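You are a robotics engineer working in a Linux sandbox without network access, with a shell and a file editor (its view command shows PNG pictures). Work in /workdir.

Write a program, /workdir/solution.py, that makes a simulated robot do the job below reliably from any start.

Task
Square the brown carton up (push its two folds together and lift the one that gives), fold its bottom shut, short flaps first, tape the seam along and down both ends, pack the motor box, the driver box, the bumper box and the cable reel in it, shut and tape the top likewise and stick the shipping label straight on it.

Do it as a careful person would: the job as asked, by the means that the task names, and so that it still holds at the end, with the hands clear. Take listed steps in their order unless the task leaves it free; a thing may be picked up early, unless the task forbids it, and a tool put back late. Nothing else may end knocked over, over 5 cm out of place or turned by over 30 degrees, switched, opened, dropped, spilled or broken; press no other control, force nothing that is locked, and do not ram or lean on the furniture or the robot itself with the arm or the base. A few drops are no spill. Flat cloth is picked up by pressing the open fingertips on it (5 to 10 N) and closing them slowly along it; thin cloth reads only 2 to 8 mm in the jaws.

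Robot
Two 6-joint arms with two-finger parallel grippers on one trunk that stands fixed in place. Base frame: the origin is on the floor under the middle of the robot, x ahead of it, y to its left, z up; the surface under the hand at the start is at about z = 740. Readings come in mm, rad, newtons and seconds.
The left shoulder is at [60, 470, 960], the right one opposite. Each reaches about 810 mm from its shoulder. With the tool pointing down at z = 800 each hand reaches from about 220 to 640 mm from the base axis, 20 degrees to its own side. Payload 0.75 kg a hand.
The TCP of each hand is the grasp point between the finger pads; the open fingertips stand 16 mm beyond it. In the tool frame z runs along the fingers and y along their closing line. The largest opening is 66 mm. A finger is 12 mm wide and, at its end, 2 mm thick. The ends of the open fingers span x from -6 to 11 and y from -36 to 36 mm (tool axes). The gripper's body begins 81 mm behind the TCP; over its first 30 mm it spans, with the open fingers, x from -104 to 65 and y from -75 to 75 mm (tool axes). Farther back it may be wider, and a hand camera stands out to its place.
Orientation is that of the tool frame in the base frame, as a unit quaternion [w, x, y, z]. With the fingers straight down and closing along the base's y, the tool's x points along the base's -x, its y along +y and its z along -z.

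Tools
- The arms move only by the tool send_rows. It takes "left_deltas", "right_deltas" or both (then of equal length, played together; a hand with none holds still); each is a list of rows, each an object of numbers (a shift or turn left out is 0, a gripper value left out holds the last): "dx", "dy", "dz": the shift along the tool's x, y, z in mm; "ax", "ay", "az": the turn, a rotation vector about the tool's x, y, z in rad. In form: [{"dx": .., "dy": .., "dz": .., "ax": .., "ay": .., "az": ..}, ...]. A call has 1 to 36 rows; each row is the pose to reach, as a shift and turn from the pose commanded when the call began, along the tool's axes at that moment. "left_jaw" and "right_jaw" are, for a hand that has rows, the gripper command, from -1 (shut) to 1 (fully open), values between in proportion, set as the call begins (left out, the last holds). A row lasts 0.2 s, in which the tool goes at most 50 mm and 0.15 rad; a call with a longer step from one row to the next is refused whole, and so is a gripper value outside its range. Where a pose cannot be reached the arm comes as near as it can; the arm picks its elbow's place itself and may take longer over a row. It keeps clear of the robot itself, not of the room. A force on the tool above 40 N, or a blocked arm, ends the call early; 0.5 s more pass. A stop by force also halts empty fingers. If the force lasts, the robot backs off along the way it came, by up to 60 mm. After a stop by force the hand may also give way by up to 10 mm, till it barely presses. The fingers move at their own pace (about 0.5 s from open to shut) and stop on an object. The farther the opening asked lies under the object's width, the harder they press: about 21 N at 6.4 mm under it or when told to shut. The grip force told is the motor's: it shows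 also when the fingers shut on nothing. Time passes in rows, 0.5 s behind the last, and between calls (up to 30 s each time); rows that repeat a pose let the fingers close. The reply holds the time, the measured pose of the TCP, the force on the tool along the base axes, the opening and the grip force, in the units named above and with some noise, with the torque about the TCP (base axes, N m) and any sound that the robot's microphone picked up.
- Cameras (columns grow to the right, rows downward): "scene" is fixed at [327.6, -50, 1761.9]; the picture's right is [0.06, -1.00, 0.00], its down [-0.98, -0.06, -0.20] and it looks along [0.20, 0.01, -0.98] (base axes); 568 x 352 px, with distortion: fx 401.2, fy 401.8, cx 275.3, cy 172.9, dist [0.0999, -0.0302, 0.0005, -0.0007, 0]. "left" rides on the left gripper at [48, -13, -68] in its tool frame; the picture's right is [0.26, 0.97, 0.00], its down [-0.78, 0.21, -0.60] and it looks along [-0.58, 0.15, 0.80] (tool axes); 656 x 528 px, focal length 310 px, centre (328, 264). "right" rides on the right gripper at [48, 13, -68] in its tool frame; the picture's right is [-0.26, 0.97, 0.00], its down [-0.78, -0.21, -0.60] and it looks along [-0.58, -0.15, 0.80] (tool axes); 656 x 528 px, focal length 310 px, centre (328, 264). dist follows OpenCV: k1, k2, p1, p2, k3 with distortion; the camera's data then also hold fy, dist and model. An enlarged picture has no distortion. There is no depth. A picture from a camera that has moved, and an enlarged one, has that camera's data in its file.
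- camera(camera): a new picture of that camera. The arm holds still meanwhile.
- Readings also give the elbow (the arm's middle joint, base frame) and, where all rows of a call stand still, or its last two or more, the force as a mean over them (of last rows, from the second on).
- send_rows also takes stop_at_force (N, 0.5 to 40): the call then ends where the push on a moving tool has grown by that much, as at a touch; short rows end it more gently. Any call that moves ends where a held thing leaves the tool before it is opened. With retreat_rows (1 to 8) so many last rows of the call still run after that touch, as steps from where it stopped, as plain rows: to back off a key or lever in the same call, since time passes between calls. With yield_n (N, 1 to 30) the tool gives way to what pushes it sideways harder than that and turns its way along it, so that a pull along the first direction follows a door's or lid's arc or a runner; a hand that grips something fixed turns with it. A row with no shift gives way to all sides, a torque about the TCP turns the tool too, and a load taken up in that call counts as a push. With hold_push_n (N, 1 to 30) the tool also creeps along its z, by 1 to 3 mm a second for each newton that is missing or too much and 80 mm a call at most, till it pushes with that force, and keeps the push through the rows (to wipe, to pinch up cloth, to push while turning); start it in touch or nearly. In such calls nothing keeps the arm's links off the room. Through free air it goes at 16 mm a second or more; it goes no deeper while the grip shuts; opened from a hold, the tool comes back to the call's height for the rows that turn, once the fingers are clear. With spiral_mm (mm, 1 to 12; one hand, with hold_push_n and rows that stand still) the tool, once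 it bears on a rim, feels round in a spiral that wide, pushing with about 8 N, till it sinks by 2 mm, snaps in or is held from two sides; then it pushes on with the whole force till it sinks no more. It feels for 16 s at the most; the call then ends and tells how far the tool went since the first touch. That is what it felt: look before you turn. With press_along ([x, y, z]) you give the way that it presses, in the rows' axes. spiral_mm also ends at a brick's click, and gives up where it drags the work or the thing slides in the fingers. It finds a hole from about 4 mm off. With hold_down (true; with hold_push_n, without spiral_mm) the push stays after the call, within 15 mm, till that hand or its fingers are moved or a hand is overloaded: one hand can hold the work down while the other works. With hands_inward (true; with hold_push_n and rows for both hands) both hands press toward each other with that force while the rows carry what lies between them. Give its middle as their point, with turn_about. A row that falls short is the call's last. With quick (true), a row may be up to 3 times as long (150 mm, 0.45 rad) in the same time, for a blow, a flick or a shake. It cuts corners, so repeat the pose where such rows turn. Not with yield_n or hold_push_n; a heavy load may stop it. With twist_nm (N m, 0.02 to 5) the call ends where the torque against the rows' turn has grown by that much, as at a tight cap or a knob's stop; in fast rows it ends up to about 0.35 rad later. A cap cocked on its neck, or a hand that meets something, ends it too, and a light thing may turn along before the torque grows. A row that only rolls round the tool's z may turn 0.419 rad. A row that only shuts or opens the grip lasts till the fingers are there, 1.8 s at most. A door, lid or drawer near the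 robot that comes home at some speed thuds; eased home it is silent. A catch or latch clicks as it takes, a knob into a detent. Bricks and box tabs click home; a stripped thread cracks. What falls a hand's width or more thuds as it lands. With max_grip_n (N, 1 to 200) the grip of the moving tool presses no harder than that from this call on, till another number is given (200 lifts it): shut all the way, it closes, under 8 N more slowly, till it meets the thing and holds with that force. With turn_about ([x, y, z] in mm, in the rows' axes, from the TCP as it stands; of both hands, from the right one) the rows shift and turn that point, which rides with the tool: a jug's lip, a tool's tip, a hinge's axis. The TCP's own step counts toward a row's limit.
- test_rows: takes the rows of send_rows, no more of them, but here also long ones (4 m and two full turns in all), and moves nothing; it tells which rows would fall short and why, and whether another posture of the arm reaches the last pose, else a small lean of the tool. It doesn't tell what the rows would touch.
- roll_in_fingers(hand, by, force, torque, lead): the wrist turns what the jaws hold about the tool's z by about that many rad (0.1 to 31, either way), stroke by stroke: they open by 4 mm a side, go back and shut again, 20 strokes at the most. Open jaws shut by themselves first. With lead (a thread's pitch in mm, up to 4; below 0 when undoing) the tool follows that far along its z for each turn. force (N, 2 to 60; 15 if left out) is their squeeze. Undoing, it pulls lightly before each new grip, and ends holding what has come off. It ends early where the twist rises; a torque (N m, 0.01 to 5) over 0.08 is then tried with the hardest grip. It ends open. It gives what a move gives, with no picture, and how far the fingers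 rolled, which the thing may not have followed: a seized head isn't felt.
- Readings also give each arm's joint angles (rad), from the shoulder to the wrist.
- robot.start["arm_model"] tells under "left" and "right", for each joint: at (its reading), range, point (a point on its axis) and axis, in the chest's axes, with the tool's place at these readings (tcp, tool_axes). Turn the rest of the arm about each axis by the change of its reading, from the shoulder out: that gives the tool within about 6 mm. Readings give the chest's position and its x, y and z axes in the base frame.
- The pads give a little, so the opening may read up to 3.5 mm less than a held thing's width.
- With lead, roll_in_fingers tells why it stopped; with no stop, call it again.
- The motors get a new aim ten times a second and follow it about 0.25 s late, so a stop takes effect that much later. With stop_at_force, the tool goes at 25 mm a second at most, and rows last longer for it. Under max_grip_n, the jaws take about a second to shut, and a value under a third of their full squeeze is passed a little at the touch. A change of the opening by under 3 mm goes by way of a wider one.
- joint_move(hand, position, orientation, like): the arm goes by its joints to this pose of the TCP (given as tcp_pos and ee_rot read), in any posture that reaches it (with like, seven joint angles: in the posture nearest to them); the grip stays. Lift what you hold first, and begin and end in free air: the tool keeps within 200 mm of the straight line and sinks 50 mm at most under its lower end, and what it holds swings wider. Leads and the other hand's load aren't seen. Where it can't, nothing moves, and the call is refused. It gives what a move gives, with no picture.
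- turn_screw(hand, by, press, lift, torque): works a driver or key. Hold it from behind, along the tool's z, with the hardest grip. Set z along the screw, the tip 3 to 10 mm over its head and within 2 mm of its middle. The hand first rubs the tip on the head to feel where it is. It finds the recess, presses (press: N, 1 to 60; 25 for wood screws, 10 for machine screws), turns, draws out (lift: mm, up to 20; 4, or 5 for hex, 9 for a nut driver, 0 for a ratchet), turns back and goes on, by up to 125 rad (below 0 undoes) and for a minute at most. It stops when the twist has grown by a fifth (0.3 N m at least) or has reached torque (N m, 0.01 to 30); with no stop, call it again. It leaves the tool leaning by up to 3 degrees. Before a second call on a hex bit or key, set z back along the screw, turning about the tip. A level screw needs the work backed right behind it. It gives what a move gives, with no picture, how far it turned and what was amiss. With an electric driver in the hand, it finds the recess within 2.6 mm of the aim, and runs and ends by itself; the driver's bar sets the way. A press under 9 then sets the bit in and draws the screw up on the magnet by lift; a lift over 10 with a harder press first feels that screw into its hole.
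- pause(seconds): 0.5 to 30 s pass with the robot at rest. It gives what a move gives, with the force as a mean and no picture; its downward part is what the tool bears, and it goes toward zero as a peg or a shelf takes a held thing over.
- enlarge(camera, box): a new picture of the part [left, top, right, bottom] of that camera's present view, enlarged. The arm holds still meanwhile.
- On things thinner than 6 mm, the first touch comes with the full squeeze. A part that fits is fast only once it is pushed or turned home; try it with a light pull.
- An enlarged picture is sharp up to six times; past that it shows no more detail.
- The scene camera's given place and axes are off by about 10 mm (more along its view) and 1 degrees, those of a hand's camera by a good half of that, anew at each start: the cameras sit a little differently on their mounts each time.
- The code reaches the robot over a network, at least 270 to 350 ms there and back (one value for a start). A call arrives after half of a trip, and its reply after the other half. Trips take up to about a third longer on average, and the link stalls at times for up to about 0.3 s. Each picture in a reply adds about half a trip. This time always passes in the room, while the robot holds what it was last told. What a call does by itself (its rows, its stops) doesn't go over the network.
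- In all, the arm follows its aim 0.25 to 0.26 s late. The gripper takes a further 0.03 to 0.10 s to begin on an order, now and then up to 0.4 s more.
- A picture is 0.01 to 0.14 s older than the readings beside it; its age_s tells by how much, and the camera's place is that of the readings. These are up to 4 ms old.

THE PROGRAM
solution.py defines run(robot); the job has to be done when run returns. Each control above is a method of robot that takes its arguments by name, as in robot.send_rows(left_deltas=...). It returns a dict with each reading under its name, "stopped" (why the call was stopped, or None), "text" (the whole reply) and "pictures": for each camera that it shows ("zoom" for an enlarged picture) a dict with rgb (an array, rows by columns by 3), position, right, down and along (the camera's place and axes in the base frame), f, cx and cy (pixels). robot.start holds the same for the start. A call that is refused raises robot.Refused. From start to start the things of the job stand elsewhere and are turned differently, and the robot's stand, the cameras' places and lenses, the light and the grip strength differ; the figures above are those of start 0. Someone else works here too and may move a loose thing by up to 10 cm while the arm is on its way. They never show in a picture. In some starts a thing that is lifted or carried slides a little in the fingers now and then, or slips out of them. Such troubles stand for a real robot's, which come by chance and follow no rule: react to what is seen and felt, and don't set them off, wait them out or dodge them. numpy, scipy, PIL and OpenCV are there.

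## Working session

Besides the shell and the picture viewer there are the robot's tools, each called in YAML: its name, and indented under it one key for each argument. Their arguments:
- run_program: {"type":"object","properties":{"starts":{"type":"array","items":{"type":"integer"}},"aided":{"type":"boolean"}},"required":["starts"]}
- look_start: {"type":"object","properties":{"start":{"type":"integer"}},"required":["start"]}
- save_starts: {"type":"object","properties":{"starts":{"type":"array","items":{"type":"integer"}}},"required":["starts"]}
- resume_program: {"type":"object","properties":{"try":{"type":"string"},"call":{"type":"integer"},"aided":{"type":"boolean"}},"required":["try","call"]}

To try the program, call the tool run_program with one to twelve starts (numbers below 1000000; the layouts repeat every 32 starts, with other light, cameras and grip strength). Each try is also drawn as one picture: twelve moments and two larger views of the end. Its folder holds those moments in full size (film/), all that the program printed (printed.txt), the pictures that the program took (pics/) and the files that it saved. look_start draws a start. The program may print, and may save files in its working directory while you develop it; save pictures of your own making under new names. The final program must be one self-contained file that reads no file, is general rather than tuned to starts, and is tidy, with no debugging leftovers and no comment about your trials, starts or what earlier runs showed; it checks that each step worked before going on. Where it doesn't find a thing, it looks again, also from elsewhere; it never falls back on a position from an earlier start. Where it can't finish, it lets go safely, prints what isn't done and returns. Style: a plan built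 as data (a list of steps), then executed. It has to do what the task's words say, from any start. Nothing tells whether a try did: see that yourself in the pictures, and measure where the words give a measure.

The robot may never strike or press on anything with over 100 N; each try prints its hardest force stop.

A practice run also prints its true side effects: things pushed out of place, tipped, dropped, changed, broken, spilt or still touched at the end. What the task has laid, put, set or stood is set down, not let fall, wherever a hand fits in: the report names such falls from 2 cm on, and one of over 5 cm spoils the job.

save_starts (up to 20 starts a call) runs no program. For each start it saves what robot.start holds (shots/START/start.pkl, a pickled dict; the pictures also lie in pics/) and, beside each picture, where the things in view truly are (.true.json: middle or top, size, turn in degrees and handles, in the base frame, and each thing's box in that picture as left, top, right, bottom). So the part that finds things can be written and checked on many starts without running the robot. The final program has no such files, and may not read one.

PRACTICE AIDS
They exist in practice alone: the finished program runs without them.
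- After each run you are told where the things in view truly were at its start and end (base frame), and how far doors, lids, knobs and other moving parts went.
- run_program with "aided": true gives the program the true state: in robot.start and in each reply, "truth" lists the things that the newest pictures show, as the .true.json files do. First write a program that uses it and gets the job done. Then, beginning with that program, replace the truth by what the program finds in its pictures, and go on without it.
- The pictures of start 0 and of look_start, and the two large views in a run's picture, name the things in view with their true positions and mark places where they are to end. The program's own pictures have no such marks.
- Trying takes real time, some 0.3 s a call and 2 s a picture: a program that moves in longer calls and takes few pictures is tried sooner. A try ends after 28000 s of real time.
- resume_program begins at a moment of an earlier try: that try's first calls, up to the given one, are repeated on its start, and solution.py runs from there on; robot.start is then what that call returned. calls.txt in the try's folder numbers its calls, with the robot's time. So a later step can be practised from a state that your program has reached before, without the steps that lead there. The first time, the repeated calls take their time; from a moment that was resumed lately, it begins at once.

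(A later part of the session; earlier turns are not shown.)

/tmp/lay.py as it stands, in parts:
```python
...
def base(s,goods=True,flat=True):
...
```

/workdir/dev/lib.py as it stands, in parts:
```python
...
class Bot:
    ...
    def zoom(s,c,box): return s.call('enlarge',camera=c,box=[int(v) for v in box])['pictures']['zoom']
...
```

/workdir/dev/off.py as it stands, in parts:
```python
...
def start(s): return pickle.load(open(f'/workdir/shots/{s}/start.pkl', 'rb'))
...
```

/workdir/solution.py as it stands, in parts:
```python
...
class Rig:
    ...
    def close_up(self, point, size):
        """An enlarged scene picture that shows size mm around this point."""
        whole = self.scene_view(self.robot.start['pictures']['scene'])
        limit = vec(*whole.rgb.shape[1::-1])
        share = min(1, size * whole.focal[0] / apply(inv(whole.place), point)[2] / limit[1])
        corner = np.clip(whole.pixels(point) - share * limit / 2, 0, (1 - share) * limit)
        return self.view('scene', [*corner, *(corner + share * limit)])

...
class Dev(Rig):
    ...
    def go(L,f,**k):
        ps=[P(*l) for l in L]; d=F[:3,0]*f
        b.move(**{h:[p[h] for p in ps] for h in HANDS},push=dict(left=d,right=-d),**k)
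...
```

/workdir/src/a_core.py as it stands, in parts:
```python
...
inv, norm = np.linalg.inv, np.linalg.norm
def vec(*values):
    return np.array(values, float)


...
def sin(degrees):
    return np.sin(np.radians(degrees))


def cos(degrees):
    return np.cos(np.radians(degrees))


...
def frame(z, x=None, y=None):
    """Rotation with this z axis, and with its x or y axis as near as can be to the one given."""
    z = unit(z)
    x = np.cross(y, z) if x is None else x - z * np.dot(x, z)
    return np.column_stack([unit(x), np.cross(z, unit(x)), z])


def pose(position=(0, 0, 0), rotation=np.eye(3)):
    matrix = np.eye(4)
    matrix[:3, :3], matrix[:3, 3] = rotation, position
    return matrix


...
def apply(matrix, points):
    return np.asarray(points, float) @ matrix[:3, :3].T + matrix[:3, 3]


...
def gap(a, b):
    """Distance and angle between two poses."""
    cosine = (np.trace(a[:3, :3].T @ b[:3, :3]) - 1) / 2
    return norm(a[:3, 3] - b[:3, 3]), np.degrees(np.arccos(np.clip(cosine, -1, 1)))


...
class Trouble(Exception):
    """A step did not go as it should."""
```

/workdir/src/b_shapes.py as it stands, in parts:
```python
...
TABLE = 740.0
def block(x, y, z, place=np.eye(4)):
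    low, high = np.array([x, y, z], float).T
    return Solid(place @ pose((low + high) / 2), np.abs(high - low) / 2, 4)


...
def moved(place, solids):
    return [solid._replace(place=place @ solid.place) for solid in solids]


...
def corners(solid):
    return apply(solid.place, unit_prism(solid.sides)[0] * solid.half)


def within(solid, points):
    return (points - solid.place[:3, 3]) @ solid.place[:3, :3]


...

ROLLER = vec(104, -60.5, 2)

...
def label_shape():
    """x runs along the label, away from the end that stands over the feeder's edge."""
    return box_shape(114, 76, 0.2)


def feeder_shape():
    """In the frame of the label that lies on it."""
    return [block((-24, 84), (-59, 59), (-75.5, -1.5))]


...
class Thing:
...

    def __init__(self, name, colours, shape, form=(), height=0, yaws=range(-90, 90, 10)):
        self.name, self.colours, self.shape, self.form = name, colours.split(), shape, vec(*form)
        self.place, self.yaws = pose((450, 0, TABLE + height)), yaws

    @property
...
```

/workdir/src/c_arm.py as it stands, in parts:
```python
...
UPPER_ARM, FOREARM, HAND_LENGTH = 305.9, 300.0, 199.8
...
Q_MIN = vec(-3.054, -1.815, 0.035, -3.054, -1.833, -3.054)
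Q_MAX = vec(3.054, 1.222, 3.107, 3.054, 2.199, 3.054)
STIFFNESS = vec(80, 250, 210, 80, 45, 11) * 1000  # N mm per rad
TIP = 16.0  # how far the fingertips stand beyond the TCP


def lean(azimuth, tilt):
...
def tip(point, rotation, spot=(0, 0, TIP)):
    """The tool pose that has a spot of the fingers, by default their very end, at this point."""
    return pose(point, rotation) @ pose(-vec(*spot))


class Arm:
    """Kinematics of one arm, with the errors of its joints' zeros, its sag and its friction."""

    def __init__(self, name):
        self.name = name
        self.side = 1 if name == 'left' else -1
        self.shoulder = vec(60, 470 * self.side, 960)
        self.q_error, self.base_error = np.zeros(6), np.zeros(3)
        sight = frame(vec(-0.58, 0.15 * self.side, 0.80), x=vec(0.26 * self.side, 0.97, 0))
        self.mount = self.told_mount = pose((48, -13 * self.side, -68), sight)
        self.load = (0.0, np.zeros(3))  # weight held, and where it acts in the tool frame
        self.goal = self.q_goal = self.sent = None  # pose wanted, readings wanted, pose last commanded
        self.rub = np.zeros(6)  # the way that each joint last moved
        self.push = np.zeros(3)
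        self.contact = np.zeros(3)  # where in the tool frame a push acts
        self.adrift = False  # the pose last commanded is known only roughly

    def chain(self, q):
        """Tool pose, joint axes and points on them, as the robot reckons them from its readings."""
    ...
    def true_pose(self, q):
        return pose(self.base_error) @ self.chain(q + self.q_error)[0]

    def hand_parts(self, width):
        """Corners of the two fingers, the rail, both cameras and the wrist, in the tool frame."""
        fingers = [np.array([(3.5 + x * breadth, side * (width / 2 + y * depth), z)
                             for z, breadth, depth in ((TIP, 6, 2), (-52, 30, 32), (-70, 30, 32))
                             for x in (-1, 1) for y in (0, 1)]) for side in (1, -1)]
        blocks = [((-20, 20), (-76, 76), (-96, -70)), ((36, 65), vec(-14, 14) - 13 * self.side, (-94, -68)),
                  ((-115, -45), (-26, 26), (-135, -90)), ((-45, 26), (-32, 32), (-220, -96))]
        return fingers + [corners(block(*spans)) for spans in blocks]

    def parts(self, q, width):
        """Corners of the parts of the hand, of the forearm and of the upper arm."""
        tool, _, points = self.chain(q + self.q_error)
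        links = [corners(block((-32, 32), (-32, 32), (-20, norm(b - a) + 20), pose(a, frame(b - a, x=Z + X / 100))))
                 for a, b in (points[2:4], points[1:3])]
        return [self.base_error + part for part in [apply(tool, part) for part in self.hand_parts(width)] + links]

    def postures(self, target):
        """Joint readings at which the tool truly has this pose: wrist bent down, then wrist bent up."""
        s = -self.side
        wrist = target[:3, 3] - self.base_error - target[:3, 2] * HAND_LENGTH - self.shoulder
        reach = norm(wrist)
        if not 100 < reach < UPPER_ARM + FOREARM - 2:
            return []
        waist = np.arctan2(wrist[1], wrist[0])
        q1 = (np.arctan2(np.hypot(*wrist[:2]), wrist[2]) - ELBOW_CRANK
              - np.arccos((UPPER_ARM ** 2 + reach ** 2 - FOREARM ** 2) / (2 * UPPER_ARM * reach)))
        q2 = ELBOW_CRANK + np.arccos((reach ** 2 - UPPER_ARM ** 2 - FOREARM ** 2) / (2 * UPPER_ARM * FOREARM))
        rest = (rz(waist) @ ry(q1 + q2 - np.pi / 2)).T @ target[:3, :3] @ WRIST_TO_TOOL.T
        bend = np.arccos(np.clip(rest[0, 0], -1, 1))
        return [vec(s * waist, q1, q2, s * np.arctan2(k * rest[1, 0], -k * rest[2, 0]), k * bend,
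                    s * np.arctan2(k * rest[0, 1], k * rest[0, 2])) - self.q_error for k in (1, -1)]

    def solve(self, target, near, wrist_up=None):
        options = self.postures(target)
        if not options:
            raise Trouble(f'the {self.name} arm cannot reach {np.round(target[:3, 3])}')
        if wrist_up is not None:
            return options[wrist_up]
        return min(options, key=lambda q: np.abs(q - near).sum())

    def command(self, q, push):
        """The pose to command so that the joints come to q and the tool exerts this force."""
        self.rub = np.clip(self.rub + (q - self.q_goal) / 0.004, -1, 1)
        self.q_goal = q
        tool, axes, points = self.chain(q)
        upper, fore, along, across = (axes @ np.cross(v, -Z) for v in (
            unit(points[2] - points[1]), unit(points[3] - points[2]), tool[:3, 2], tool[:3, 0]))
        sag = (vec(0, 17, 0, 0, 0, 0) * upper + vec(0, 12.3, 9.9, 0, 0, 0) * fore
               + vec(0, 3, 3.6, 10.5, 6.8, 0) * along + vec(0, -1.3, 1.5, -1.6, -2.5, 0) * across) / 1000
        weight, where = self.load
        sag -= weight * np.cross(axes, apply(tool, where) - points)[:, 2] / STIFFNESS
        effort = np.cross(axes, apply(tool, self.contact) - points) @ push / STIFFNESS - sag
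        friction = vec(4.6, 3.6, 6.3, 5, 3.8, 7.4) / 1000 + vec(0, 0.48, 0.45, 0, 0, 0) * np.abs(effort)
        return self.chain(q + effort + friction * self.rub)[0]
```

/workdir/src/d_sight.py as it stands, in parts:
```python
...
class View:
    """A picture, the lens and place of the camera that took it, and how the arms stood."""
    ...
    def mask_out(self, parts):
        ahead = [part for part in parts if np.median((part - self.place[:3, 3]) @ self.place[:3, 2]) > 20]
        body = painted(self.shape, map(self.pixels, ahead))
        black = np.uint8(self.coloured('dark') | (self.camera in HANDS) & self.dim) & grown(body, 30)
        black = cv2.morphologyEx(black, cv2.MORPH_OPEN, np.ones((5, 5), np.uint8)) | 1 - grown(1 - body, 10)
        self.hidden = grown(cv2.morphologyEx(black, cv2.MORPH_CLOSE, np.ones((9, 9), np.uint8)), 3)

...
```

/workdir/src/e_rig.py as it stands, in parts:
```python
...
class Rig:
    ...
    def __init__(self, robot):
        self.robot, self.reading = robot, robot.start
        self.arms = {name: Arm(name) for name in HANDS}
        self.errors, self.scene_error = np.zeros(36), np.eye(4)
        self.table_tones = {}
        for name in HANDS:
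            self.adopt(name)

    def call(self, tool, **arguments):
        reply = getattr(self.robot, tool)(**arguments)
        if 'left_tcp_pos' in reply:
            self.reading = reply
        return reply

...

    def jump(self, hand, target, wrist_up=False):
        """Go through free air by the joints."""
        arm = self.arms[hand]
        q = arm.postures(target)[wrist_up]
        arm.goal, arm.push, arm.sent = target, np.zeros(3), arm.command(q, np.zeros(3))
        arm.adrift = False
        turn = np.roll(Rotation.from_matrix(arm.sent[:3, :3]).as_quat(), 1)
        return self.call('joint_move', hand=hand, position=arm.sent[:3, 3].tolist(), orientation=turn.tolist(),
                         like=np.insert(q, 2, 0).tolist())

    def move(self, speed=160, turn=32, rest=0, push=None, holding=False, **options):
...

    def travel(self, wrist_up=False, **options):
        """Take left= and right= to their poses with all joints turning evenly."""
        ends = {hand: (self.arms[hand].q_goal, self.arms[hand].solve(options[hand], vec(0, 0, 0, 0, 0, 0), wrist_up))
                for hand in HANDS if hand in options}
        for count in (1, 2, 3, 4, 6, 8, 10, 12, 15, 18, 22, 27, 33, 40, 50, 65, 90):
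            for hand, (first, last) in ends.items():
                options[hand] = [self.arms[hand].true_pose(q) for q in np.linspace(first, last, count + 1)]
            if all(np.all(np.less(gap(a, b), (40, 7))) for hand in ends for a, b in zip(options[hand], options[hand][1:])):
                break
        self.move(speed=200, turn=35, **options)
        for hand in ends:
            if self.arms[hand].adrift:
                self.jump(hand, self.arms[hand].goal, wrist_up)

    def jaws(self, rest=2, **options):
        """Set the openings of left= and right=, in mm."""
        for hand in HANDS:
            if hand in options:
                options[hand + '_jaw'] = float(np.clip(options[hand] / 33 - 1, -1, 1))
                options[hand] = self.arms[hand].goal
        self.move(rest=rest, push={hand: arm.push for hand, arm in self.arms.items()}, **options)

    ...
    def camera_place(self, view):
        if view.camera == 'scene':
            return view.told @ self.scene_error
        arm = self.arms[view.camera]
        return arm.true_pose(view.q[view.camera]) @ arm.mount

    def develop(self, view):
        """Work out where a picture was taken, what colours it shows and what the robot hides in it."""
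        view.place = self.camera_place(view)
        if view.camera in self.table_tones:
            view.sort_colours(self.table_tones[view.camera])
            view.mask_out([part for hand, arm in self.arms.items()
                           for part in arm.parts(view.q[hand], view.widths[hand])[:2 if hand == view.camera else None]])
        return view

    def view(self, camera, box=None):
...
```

View /workdir/v/a.png

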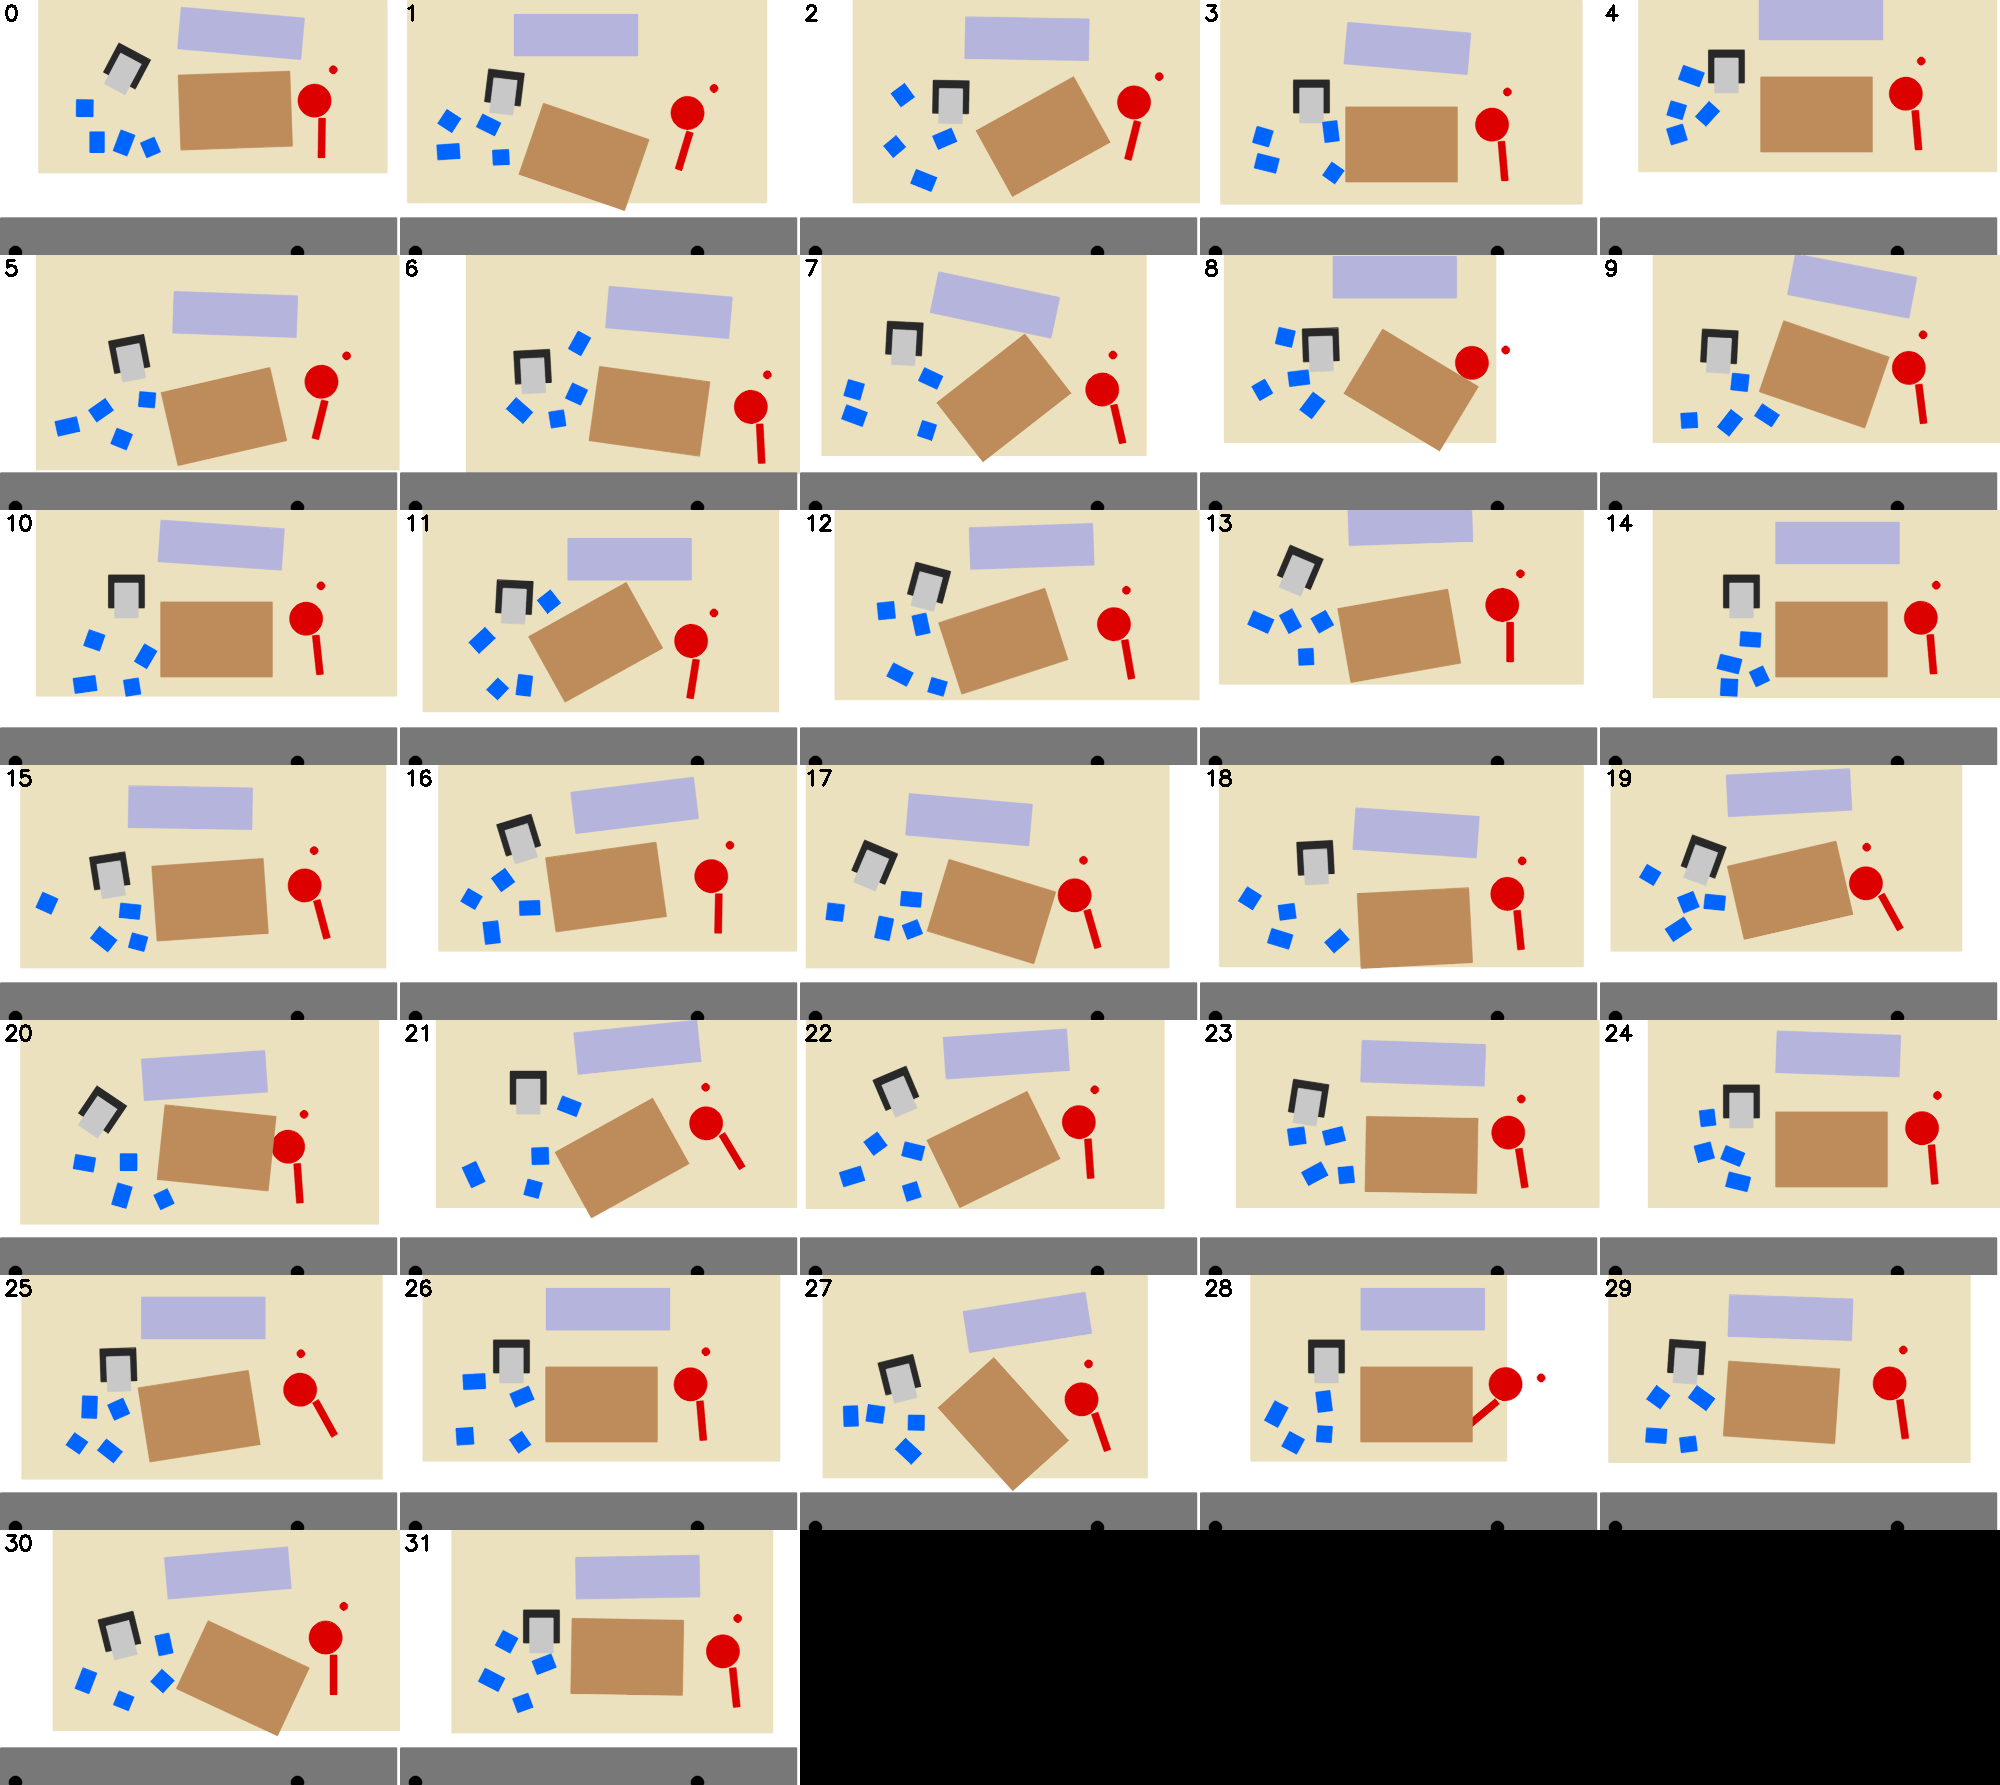

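```bash
cd /workdir
sed -n '/^def main/,$p' runs/051_start3/solution.py; cat /tmp/t2.py; grep -v '^ *$' runs/030_start10/printed.txt | cut -c1-200 | head -24; grep -v '^ *$' runs/038_start10/printed.txt | cut -c1-170 | head -24; python3 -c "
from PIL import Image; import glob
for f in sorted(glob.glob('/workdir/runs/051_start3/pics/*zoom.png')): print(Image.open(f).size)"
```

```text
def main(robot):
    b=Dev(robot,known=False)
    P={h:pose((270,500*b.arms[h].side,1080),DOWN) for h in HANDS}
    b.travel(**P); b.view('scene'); T=b.truth
    t=T['brown carton']; c=apply(flat_pose(*t['centre'][:2],748,t['yaw']+90),(0,-75,0))
    goods=np.array([T[n]['centre'] for n in('motor box','driver box','bumper box','cable reel') if n in T]); lab=T['shipping label']['centre']
    g=T.get('red tape gun',dict(centre=(500,-520,769),yaw=0))
    b.close_up(c,460); b.close_up(goods.mean(0),420); b.close_up(vec(*lab),240); b.close_up(vec(*g['centre']),380)
    L=[((320,100,1060),90),((440,150,980),30),((300,30,1090),-60),((520,180,980),-120),((310,200,990),-75)]
    R=[((310,-400,950),60),((300,-270,1020),45),((440,-420,1020),-30),((400,-390,1020),-135),((320,-80,960),-15)]
    for l,r in zip(L,R):
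        b.travel(left=sight(b,'left',vec(*l[0]),(440,-190,748),l[1]),right=sight(b,'right',vec(*r[0]),(440,-190,748),r[1]),rest=1)
        b.view('left'); b.view('right')
    G=flat_pose(*g['centre'][:2],769,g['yaw'])@pose((36.5,9.5,0))
    b.travel(left=sight(b,'left',vec(330,300,1020),(goods.mean(0)+lab)/2,0),right=P['right'],rest=1); b.view('left')
    b.travel(left=sight(b,'left',vec(lab[0]-170,lab[1]+40,950),lab,0),right=sight(b,'right',apply(G,(-90,-20,230)),apply(G,(0,-20,0)),0),rest=1); b.view('left'); b.view('right')
exec(open('dev/off.py').read())
LYING=np.column_stack([Y,Z,X])
def load(st):
    rig=Rig(Stub(start(st))); V=[mkview(rig,s) for s in shots(f'051_start{st}')]
    g=grid((330,-560),(720,300),8,TABLE).reshape(-1,3); f=V[0].tones_at(g); rig.table_tones['scene']=np.median(f[f[:,2]>np.percentile(f[:,2],40)],0); rig.develop(V[0])
    g=grid((200,-700),(800,450),10,TABLE); bare=g[cv2.erode(np.uint8(sample(V[0].coloured('table'),V[0].pixels(g),0)>.9),np.ones((7,7)))>0]
    for c in HANDS:
        f=np.vstack([v.tones_at(bare) for v in V if v.camera==c]); rig.table_tones[c]=np.median(f[f[:,2]>np.percentile(f[:,2],40)],0)
    for v in V: rig.develop(v)
    T=things(st)
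    for v in V: T.update(v.truth)
    return rig,V,T
if __name__=='__main__':
  for st in (3,6,7,8,11,18):
    rig,V,T=load(st); t0=time.time()
    c=Thing('carton','brown orange',carton_shape,[2]+[0]*8,6.6); c.place=pose((450,-200,TABLE+6.6),LYING)
    sc=spot(V[0],c,220,range(-70,71,5)); sup=refine(c,V[1:2]); tr=true_flat(T)@pose((0,-75,6.6),LYING)
    print(st,'%.2f %.2f'%(sc,sup),c.middle-tr[:3,3],'%.1f'%gap(c.place,tr)[1],'t%.1f'%(time.time()-t0))
    W=V[1:2]+V[5:15]; s=calibrate(rig,[(v,c) for v in W],((70,True),(35,True),(12,True),(5,False),(3,False)))
    print('  ',np.int32(np.array(s)*100),c.middle-tr[:3,3],'%.1f'%gap(c.place,tr)[1],'t%.1f'%(time.time()-t0))
    for a in rig.arms.values(): m=inv(a.told_mount)@a.mount; print('  ',a.q_error*1000,a.base_error,m[:3,3],Rotation.from_matrix(m[:3,:3]).as_rotvec()*1000)
    if st==7: sheet([draw(v,[c]) for v in W[:4]],2,900)
[5 t=8] press |l p[465 -41 765] e[0.4 -3.9 4. ] F[-3 3 5] w0.0 |r p[470 -304 770] e[0.2 0.7 3.3] F[-1 0 8] w0.0
[6 t=11] drag |l p[497 -60 765] e[2.3 0.7 3.7] F[-8 9 5] w0.0 |r p[413 -313 770] e[4.1 0.7 3.5] F[6 2 0] w0.0
   K [459.4, -213.4, 746.4] x [0.26, 0.96, -0.0] z [0.96, -0.26, 0.0] th 2.0  
[479.0, -141.0, 742.0] -105.0
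[11 t=20] table |l p[352 -51 750] e[-0. 3.5 -2.3] F[-3 8 5] w0.0 |r p[390 -376 772] e[-0.6 -0.8 3.2] F[-7 -4 21] w65.5
[-136.    58.3   -2.3] [ -25.4 -272.8    3.1]
[-134.4   57.4    4.6] [ -26.6 -273.5    4.3]
[-117.2   53.8    3. ]
[14 t=24] pin |l p[369 -61 754] e[-0. -2.5 0.2] F[-3 6 8] w0.0
[-116.4   52.4    1.8]
[15 t=26] touch |l p[369 -61 753] e[-0.2 -2.1 -1. ] F[-2 4 13] w0.0 |r p[393 -364 772] e[-1.7 -4.6 0. ] F[-9 -7 9] w66.1
[-116.6   52.8    0.6] [ -25.9 -260.9    3.1]
[16 t=28] arc25 |r p[398 -351 830] e[-0. -4.6 0.7] F[0 -5 -5] w66.1
   K [463.1, -207.7, 775.8] x [0.27, 0.96, -0.0] z [0.96, -0.27, 0.01] th 24.9  
[18 t=33] arc90 |r p[432 -220 913] e[0.5 2.1 0.2] F[-5 -5 1] w66.1
   K [480.8, -139.2, 820.0] x [0.27, 0.96, 0.0] z [0.96, -0.27, 0.03] th 91.9 fB2 
[20 t=36] arc116 |r p[443 -170 883] e[-2.1 1.2 -2.4] F[-6 -4 2] w65.8
   K [491.5, -109.5, 810.4] x [0.27, 0.96, 0.0] z [0.96, -0.27, -0.0] th 116.9  
   K [490.5, -107.1, 811.0] x [0.27, 0.96, -0.0] z [0.96, -0.27, 0.0] th 116.3  
[24 t=41] over |r p[451 -144 853] e[-1.1 -0.3 -0.3] F[-7 -6 7] w65.8
   K [496.3, -87.8, 796.5] x [0.26, 0.96, -0.0] z [0.96, -0.26, -0.0] th 135.0 lB2 
[27 t=57] back |r p[425 -246 944] e[-0.1 0.2 0.7] F[6 4 0] w65.8
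   K [484.6, -131.7, 818.7] x [0.27, 0.96, -0.0] z [0.96, -0.27, -0.0] th 92.3  
[70 t=165] w25 |r p[363 -65 891] e[0.6 0.8 0.7] F[2 1 1] w26.0
   K [430.5, -139.5, 864.4] x [0.76, -0.65, -0.01] z [-0.0, 0.0, -1.0] th 87.4 lB78 rB148 
   K [428.5, -135.9, 864.0] x [0.76, -0.65, 0.0] z [-0.0, -0.0, -1.0] th 87.4 lB78 rB88 
[78 t=185] w20 |r p[516 -187 899] e[-0.9 5.5 8.2] F[-7 -2 0] w21.0
   K [424.3, -136.7, 864.0] x [0.79, -0.62, 0.0] z [0.0, 0.0, -1.0] th 87.8 lB147 rB88 
   K [425.7, -137.0, 864.0] x [0.79, -0.62, -0.0] z [-0.0, -0.0, -1.0] th 87.8 lB89 rB88 
[86 t=202] out |l p[446 -30 987] e[-0.4 -0.6 2.2] F[1 -1 3] w0.0 |r p[336 -202 992] e[1.9 -1.3 9.7] F[1 -1 3] w0.0
[87 t=204] a25 |l p[425 -57 982] e[2. 2.6 1.1] F[-3 14 1] w0.0 |r p[362 -173 987] e[4.3 -2.5 8.9] F[-8 -8 0] w0.0
   K [427.5, -137.5, 864.0] x [0.82, -0.57, -0.0] z [0.0, 0.0, -1.0] th 87.4 lB89 bB21 rB88 fB19 
[89 t=206] a55 |l p[417 -74 965] e[9.6 6.4 2.8] F[2 10 4] w0.0 |r p[377 -150 968] e[3.3 -0.7 7.6] F[-7 -8 4] w0.0
   K [427.0, -138.2, 864.0] x [0.82, -0.57, -0.0] z [0.0, 0.0, -1.0] th 87.4 lB89 bB51 rB89 fB45 
[91 t=209] a90 |l p[412 -82 931] e[13.8 9.5 2.6] F[5 -2 9] w0.0 |r p[385 -138 934] e[2.4 -0.1 8. ] F[-3 -2 5] w0.0
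   K [426.0, -138.5, 864.0] x [0.82, -0.58, 0.0] z [0.0, -0.0, -1.0] th 88.3 lB90 bB86 rB90 fB90 
[94 t=217] a50 |l p[410 -78 971] e[0.4 -0.7 4.3] F[0 -1 -2] w0.0 |r p[372 -151 974] e[0.7 1.8 10.6] F[6 3 -1] w0.0
   K [424.5, -139.0, 864.0] x [0.82, -0.57, -0.0] z [-0.0, -0.0, -1.0] th 88.5 lB89 bB49 bT2 rB88 fB52 
[101 t=230] hold |l p[356 -88 929] e[0.8 2.9 0.5] F[4 -6 18] w43.7
   K [425.8, -137.1, 864.0] x [0.82, -0.57, 0.0] z [0.0, 0.0, -1.0] th 88.2 lB90 bB90 rB90 fB90 
[104 t=233] at |r p[471 -529 770] e[6.7 4.3 2.8] F[-4 1 2] w65.5
[105 t=236] shut |r p[473 -529 770] e[8.6 4.4 3. ] F[-3 1 4] w21.8
[106 t=239] lift |r p[471 -528 832] e[7.3 5.5 5.4] F[0 1 -8] w21.8
   grip [-70.  -25.9   0.4] [ 63.9   0.  -77. ]
(568, 351)
(568, 351)
(568, 351)
(568, 351)
```

```bash
cd /workdir; python3 - <<'E'
import re
def sub(f,a,b):
    s=open(f).read(); assert s.count(a)==1,(f,a,s.count(a)); open(f,'w').write(s.replace(a,b))
f='src/b_shapes.py'
sub(f,'''def within(solid, points):''','''def cloud(solids, spacing=25):
    """Points that fill these solids."""
    points = []
    for solid in solids:
        lattice = np.stack(np.meshgrid(*(np.linspace(-1, 1, 2 + int(2 * half / spacing)) for half in solid.half)), -1)
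        lattice = lattice.reshape(-1, 3)
        if solid.sides > 4:
            lattice[:, :2] /= np.maximum(1, norm(lattice[:, :2], axis=1, keepdims=True))
        points.append(apply(solid.place, lattice * solid.half))
    return np.vstack(points)


def within(solid, points):''')
sub(f,'''ROLLER = vec''','''def lying(walls):
    """The carton's place when it lies on a long wall: from the table under that wall's middle, with its top along x."""
    return pose((0, -75 * cos(walls), 4 + 75 * sin(walls)), np.column_stack([Y, Z, X]))


ROLLER = vec''')
sub(f,'''    """In the frame of the label that lies on it."""
    return [block((-24, 84), (-59, 59), (-75.5, -1.5))]''','''    """With the label on it, and in the label's frame."""
    return label_shape() + [block((-24, 84), (-59, 59), (-75.5, -1.5))]''')
sub(f,'''    def __init__(self, name, colours, shape, form=(), height=0, yaws=range(-90, 90, 10)):
        self.name, self.colours, self.shape, self.form = name, colours.split(), shape, vec(*form)
        self.place, self.yaws = pose((450, 0, TABLE + height)), yaws
''','''    def __init__(self, name, colours, shape, form=(), height=0, yaws=range(-90, 90, 10)):
        self.name, self.colours, self.shape, self.form = name, colours.split(), shape, vec(*form)
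        self.place, self.yaws = pose((500, 0, TABLE + height)), yaws
''')
f='src/c_arm.py'
sub(f,'''TIP = 16.0  # how far the fingertips stand beyond the TCP
''','''TIP = 16.0  # how far the fingertips stand beyond the TCP
OPEN = 66.0
''')
sub(f,'''class Arm:''','''def fingers(width):
    """Points on the edges of either finger, in the tool frame."""
    return [np.array([(3.5 + x * breadth, side * (width / 2 + y * depth), z)
                      for z, breadth, depth in ((TIP, 6, 2), (-7, 14, 12), (-30, 22, 22), (-52, 30, 32), (-70, 30, 32))
                      for x in (-1, 1) for y in (0, 1)]) for side in (1, -1)]


class Arm:''')
s=open(f).read()
a=s.index('    def hand_parts'); b=s.index('    def postures')
s=s[:a]+'''    def points(self, width):
        """Points all over the hand, in the tool frame."""
        return np.vstack([self.body_points, *fingers(width)])

    def solids(self, q):
        """The hand without its fingers, the forearm and the upper arm."""
        tool, _, points = self.chain(q + self.q_error)
        links = [block((-32, 32), (-32, 32), (-20, norm(b - a) + 20), pose(a, frame(b - a, x=Z + X / 100)))
                 for a, b in (points[2:4], points[1:3])]
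        return moved(pose(self.base_error), moved(tool, self.body) + links)

'''+s[b:]
a=s.index('    def solve'); b=s.index('    def command')
s=s[:a]+'''    def solve(self, target, near=None):
        options = self.postures(target)
        if not options:
            raise Trouble(f'the {self.name} arm cannot reach {np.round(target[:3, 3])}')
        return options[0] if near is None else min(options, key=lambda q: np.abs(q - near).sum())

    def margin(self, target):
        """Roughly how many mm a pose is from full stretch, from a joint's end and from a straight wrist."""
        slack = UPPER_ARM + FOREARM - 12 - norm(self.wrist(target))
        if slack < -9 or not self.postures(target):
            return min(slack, -9)
        q = self.solve(target)
        ends = np.minimum(q - Q_MIN, Q_MAX - q) - vec(0.05, 0.03, 0.03, 0.1, 0.1, 0.05)
        return min(slack, 150 * ends.min(), 100 * (q[4] - 0.15))

    def aloft(self, target, level):
        """The pose with its wrist raised to a level, and drawn in as far as it has to be."""
        wrist = self.wrist(target)
        rise = max(0, level - self.shoulder[2] - wrist[2])
        span = np.sqrt(max(norm(wrist), 580) ** 2 - (wrist[2] + rise) ** 2)
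        return pose((*wrist[:2] * min(0, span / norm(wrist[:2]) - 1), rise)) @ target

    def sweep(self, first, last):
        """Poses, one row apart, that lead from one posture to another with all joints turning evenly."""
        count = 1
        while True:
            poses = [self.true_pose(q) for q in np.linspace(first, last, count + 1)]
            excess = max(np.max(np.divide(gap(a, b), (40, 7))) for a, b in zip(poses, poses[1:]))
            if excess <= 1:
                return poses
            count = int(count * excess) + 1

    def looking(self, eye, target, spin=0):
        """The pose that has the hand's camera at eye, with the target in the part of its picture that is free."""
        free = self.mount[:3, 2] - 0.35 * self.mount[:3, 1]
        rotation = frame(np.subtract(target, eye), x=-vec(cos(spin), sin(spin), 0)) @ frame(free, x=X).T
        return tip(eye, rotation, self.mount[:3, 3])

'''+s[b:]
open(f,'w').write(s)
sub(f,'''    def postures(self, target):
        """Joint readings at which the tool truly has this pose: wrist bent down, then wrist bent up."""
        s = -self.side
        wrist = target[:3, 3] - self.base_error - target[:3, 2] * HAND_LENGTH - self.shoulder
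''','''    def wrist(self, target):
        return target[:3, 3] - target[:3, 2] * HAND_LENGTH - self.base_error - self.shoulder

    def postures(self, target):
        """Joint readings at which the tool truly has this pose: wrist bent down, then wrist bent up."""
        s, wrist = -self.side, self.wrist(target)
''')
sub(f,'''        self.load = (0.0''','''        self.body = [block((-20, 20), (-76, 76), (-96, -70)), block((-45, 26), (-32, 32), (-220, -96)),
                     block((36, 65), vec(-14, 14) - 13 * self.side, (-94, -68)), block((-115, -45), (-26, 26), (-135, -90))]
        self.body_points = cloud(self.body)
        self.thing = self.grip = None  # what the hand holds, and the tool's pose in that thing's frame
        self.load = (0.0''')
f='src/e_rig.py'
s=open(f).read()
a=s.index('    def travel'); b=s.index('    def jaws')
s=s[:a]+s[b:]
open(f,'w').write(s)
sub(f,'''    def jump(self, hand, target, wrist_up=False):
        """Go through free air by the joints."""
        arm = self.arms[hand]
        q = arm.postures(target)[wrist_up]
        arm.goal, arm.push, arm.sent = target, np.zeros(3), arm.command(q, np.zeros(3))
        arm.adrift = False
        turn = np.roll(Rotation.from_matrix(arm.sent[:3, :3]).as_quat(), 1)
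        return self.call('joint_move', hand=hand, position=arm.sent[:3, 3].tolist(), orientation=turn.tolist(),
                         like=np.insert(q, 2, 0).tolist())
''','''    def anchor(self, hand):
        """Command the goal outright, so that the next rows start from a pose that is known."""
        arm = self.arms[hand]
        turn = np.roll(Rotation.from_matrix(arm.sent[:3, :3]).as_quat(), 1)
        self.call('joint_move', hand=hand, position=arm.sent[:3, 3].tolist(), orientation=turn.tolist(),
                  like=np.insert(arm.q_goal, 2, 0).tolist())
        arm.adrift = False
''')
sub(f,'''            view.mask_out([part for hand, arm in self.arms.items()
                           for part in arm.parts(view.q[hand], view.widths[hand])[:2 if hand == view.camera else None]])
''','''            parts = []
            for hand, arm in self.arms.items():
                parts += [apply(arm.true_pose(view.q[hand]), finger) for finger in fingers(view.widths[hand])]
                parts += [corners(solid) for solid in arm.solids(view.q[hand]) if hand != view.camera]
            view.mask_out(parts)
''')
sub(f,'''        self.table_tones = {}
''','''        self.table_tones = {}
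        self.scene = View('scene', robot.start['pictures']['scene'], None, None)
''')
open(f,'a').write('''    def close_up(self, points, rim):
        """An enlarged scene picture that shows these points and about rim mm around them."""
        self.scene.place = self.camera_place(self.scene)
        pixels, whole = self.scene.pixels(points), vec(*self.scene.shape[::-1])
        size = whole * np.clip(np.max((np.ptp(pixels, axis=0) + 0.8 * rim) / whole), 1 / 6, 1)
        corner = np.clip((pixels.min(0) + pixels.max(0) - size) / 2, 0, whole - size)
        return self.view('scene', [*corner, *(corner + size)])

''')
E
tail -22 src/e_rig.py; grep -n "joint_move" runs/*/calls.txt | grep -iv '"joint_move"$' | head -3; grep -il "refus" runs/*/printed.txt; grep -ih "refus" runs/*/printed.txt | cut -c1-250 | head -5
```

```text
                parts += [apply(arm.true_pose(view.q[hand]), finger) for finger in fingers(view.widths[hand])]
                parts += [corners(solid) for solid in arm.solids(view.q[hand]) if hand != view.camera]
            view.mask_out(parts)
        return view

    def view(self, camera, box=None):
        if box is None:
            picture = self.call('camera', camera=camera)['pictures'][camera]
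        else:
            picture = self.call('enlarge', camera=camera, box=[int(v) for v in box])['pictures']['zoom']
        return self.develop(View(camera, picture, {hand: self.q(hand) for hand in HANDS},
                                 {hand: self.width(hand) for hand in HANDS}))


    def close_up(self, points, rim):
        """An enlarged scene picture that shows these points and about rim mm around them."""
        self.scene.place = self.camera_place(self.scene)
        pixels, whole = self.scene.pixels(points), vec(*self.scene.shape[::-1])
        size = whole * np.clip(np.max((np.ptp(pixels, axis=0) + 0.8 * rim) / whole), 1 / 6, 1)
        corner = np.clip((pixels.min(0) + pixels.max(0) - size) / 2, 0, whole - size)
        return self.view('scene', [*corner, *(corner + size)])

runs/003_start0/calls.txt:1:1 1.8 s joint_move
runs/003_start0/calls.txt:2:2 3.8 s joint_move
runs/003_start0/calls.txt:4:4 6.5 s joint_move
runs/003_start0/printed.txt
runs/010_start0/printed.txt
runs/010_start32/printed.txt
runs/010_start64/printed.txt
runs/018_start10/printed.txt
/workdir/runs/003_start0 ['Refused', 'start']
Refused: row 1 steps farther than a row can; nothing moved
Refused: row 1 steps farther than a row can; nothing moved
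```

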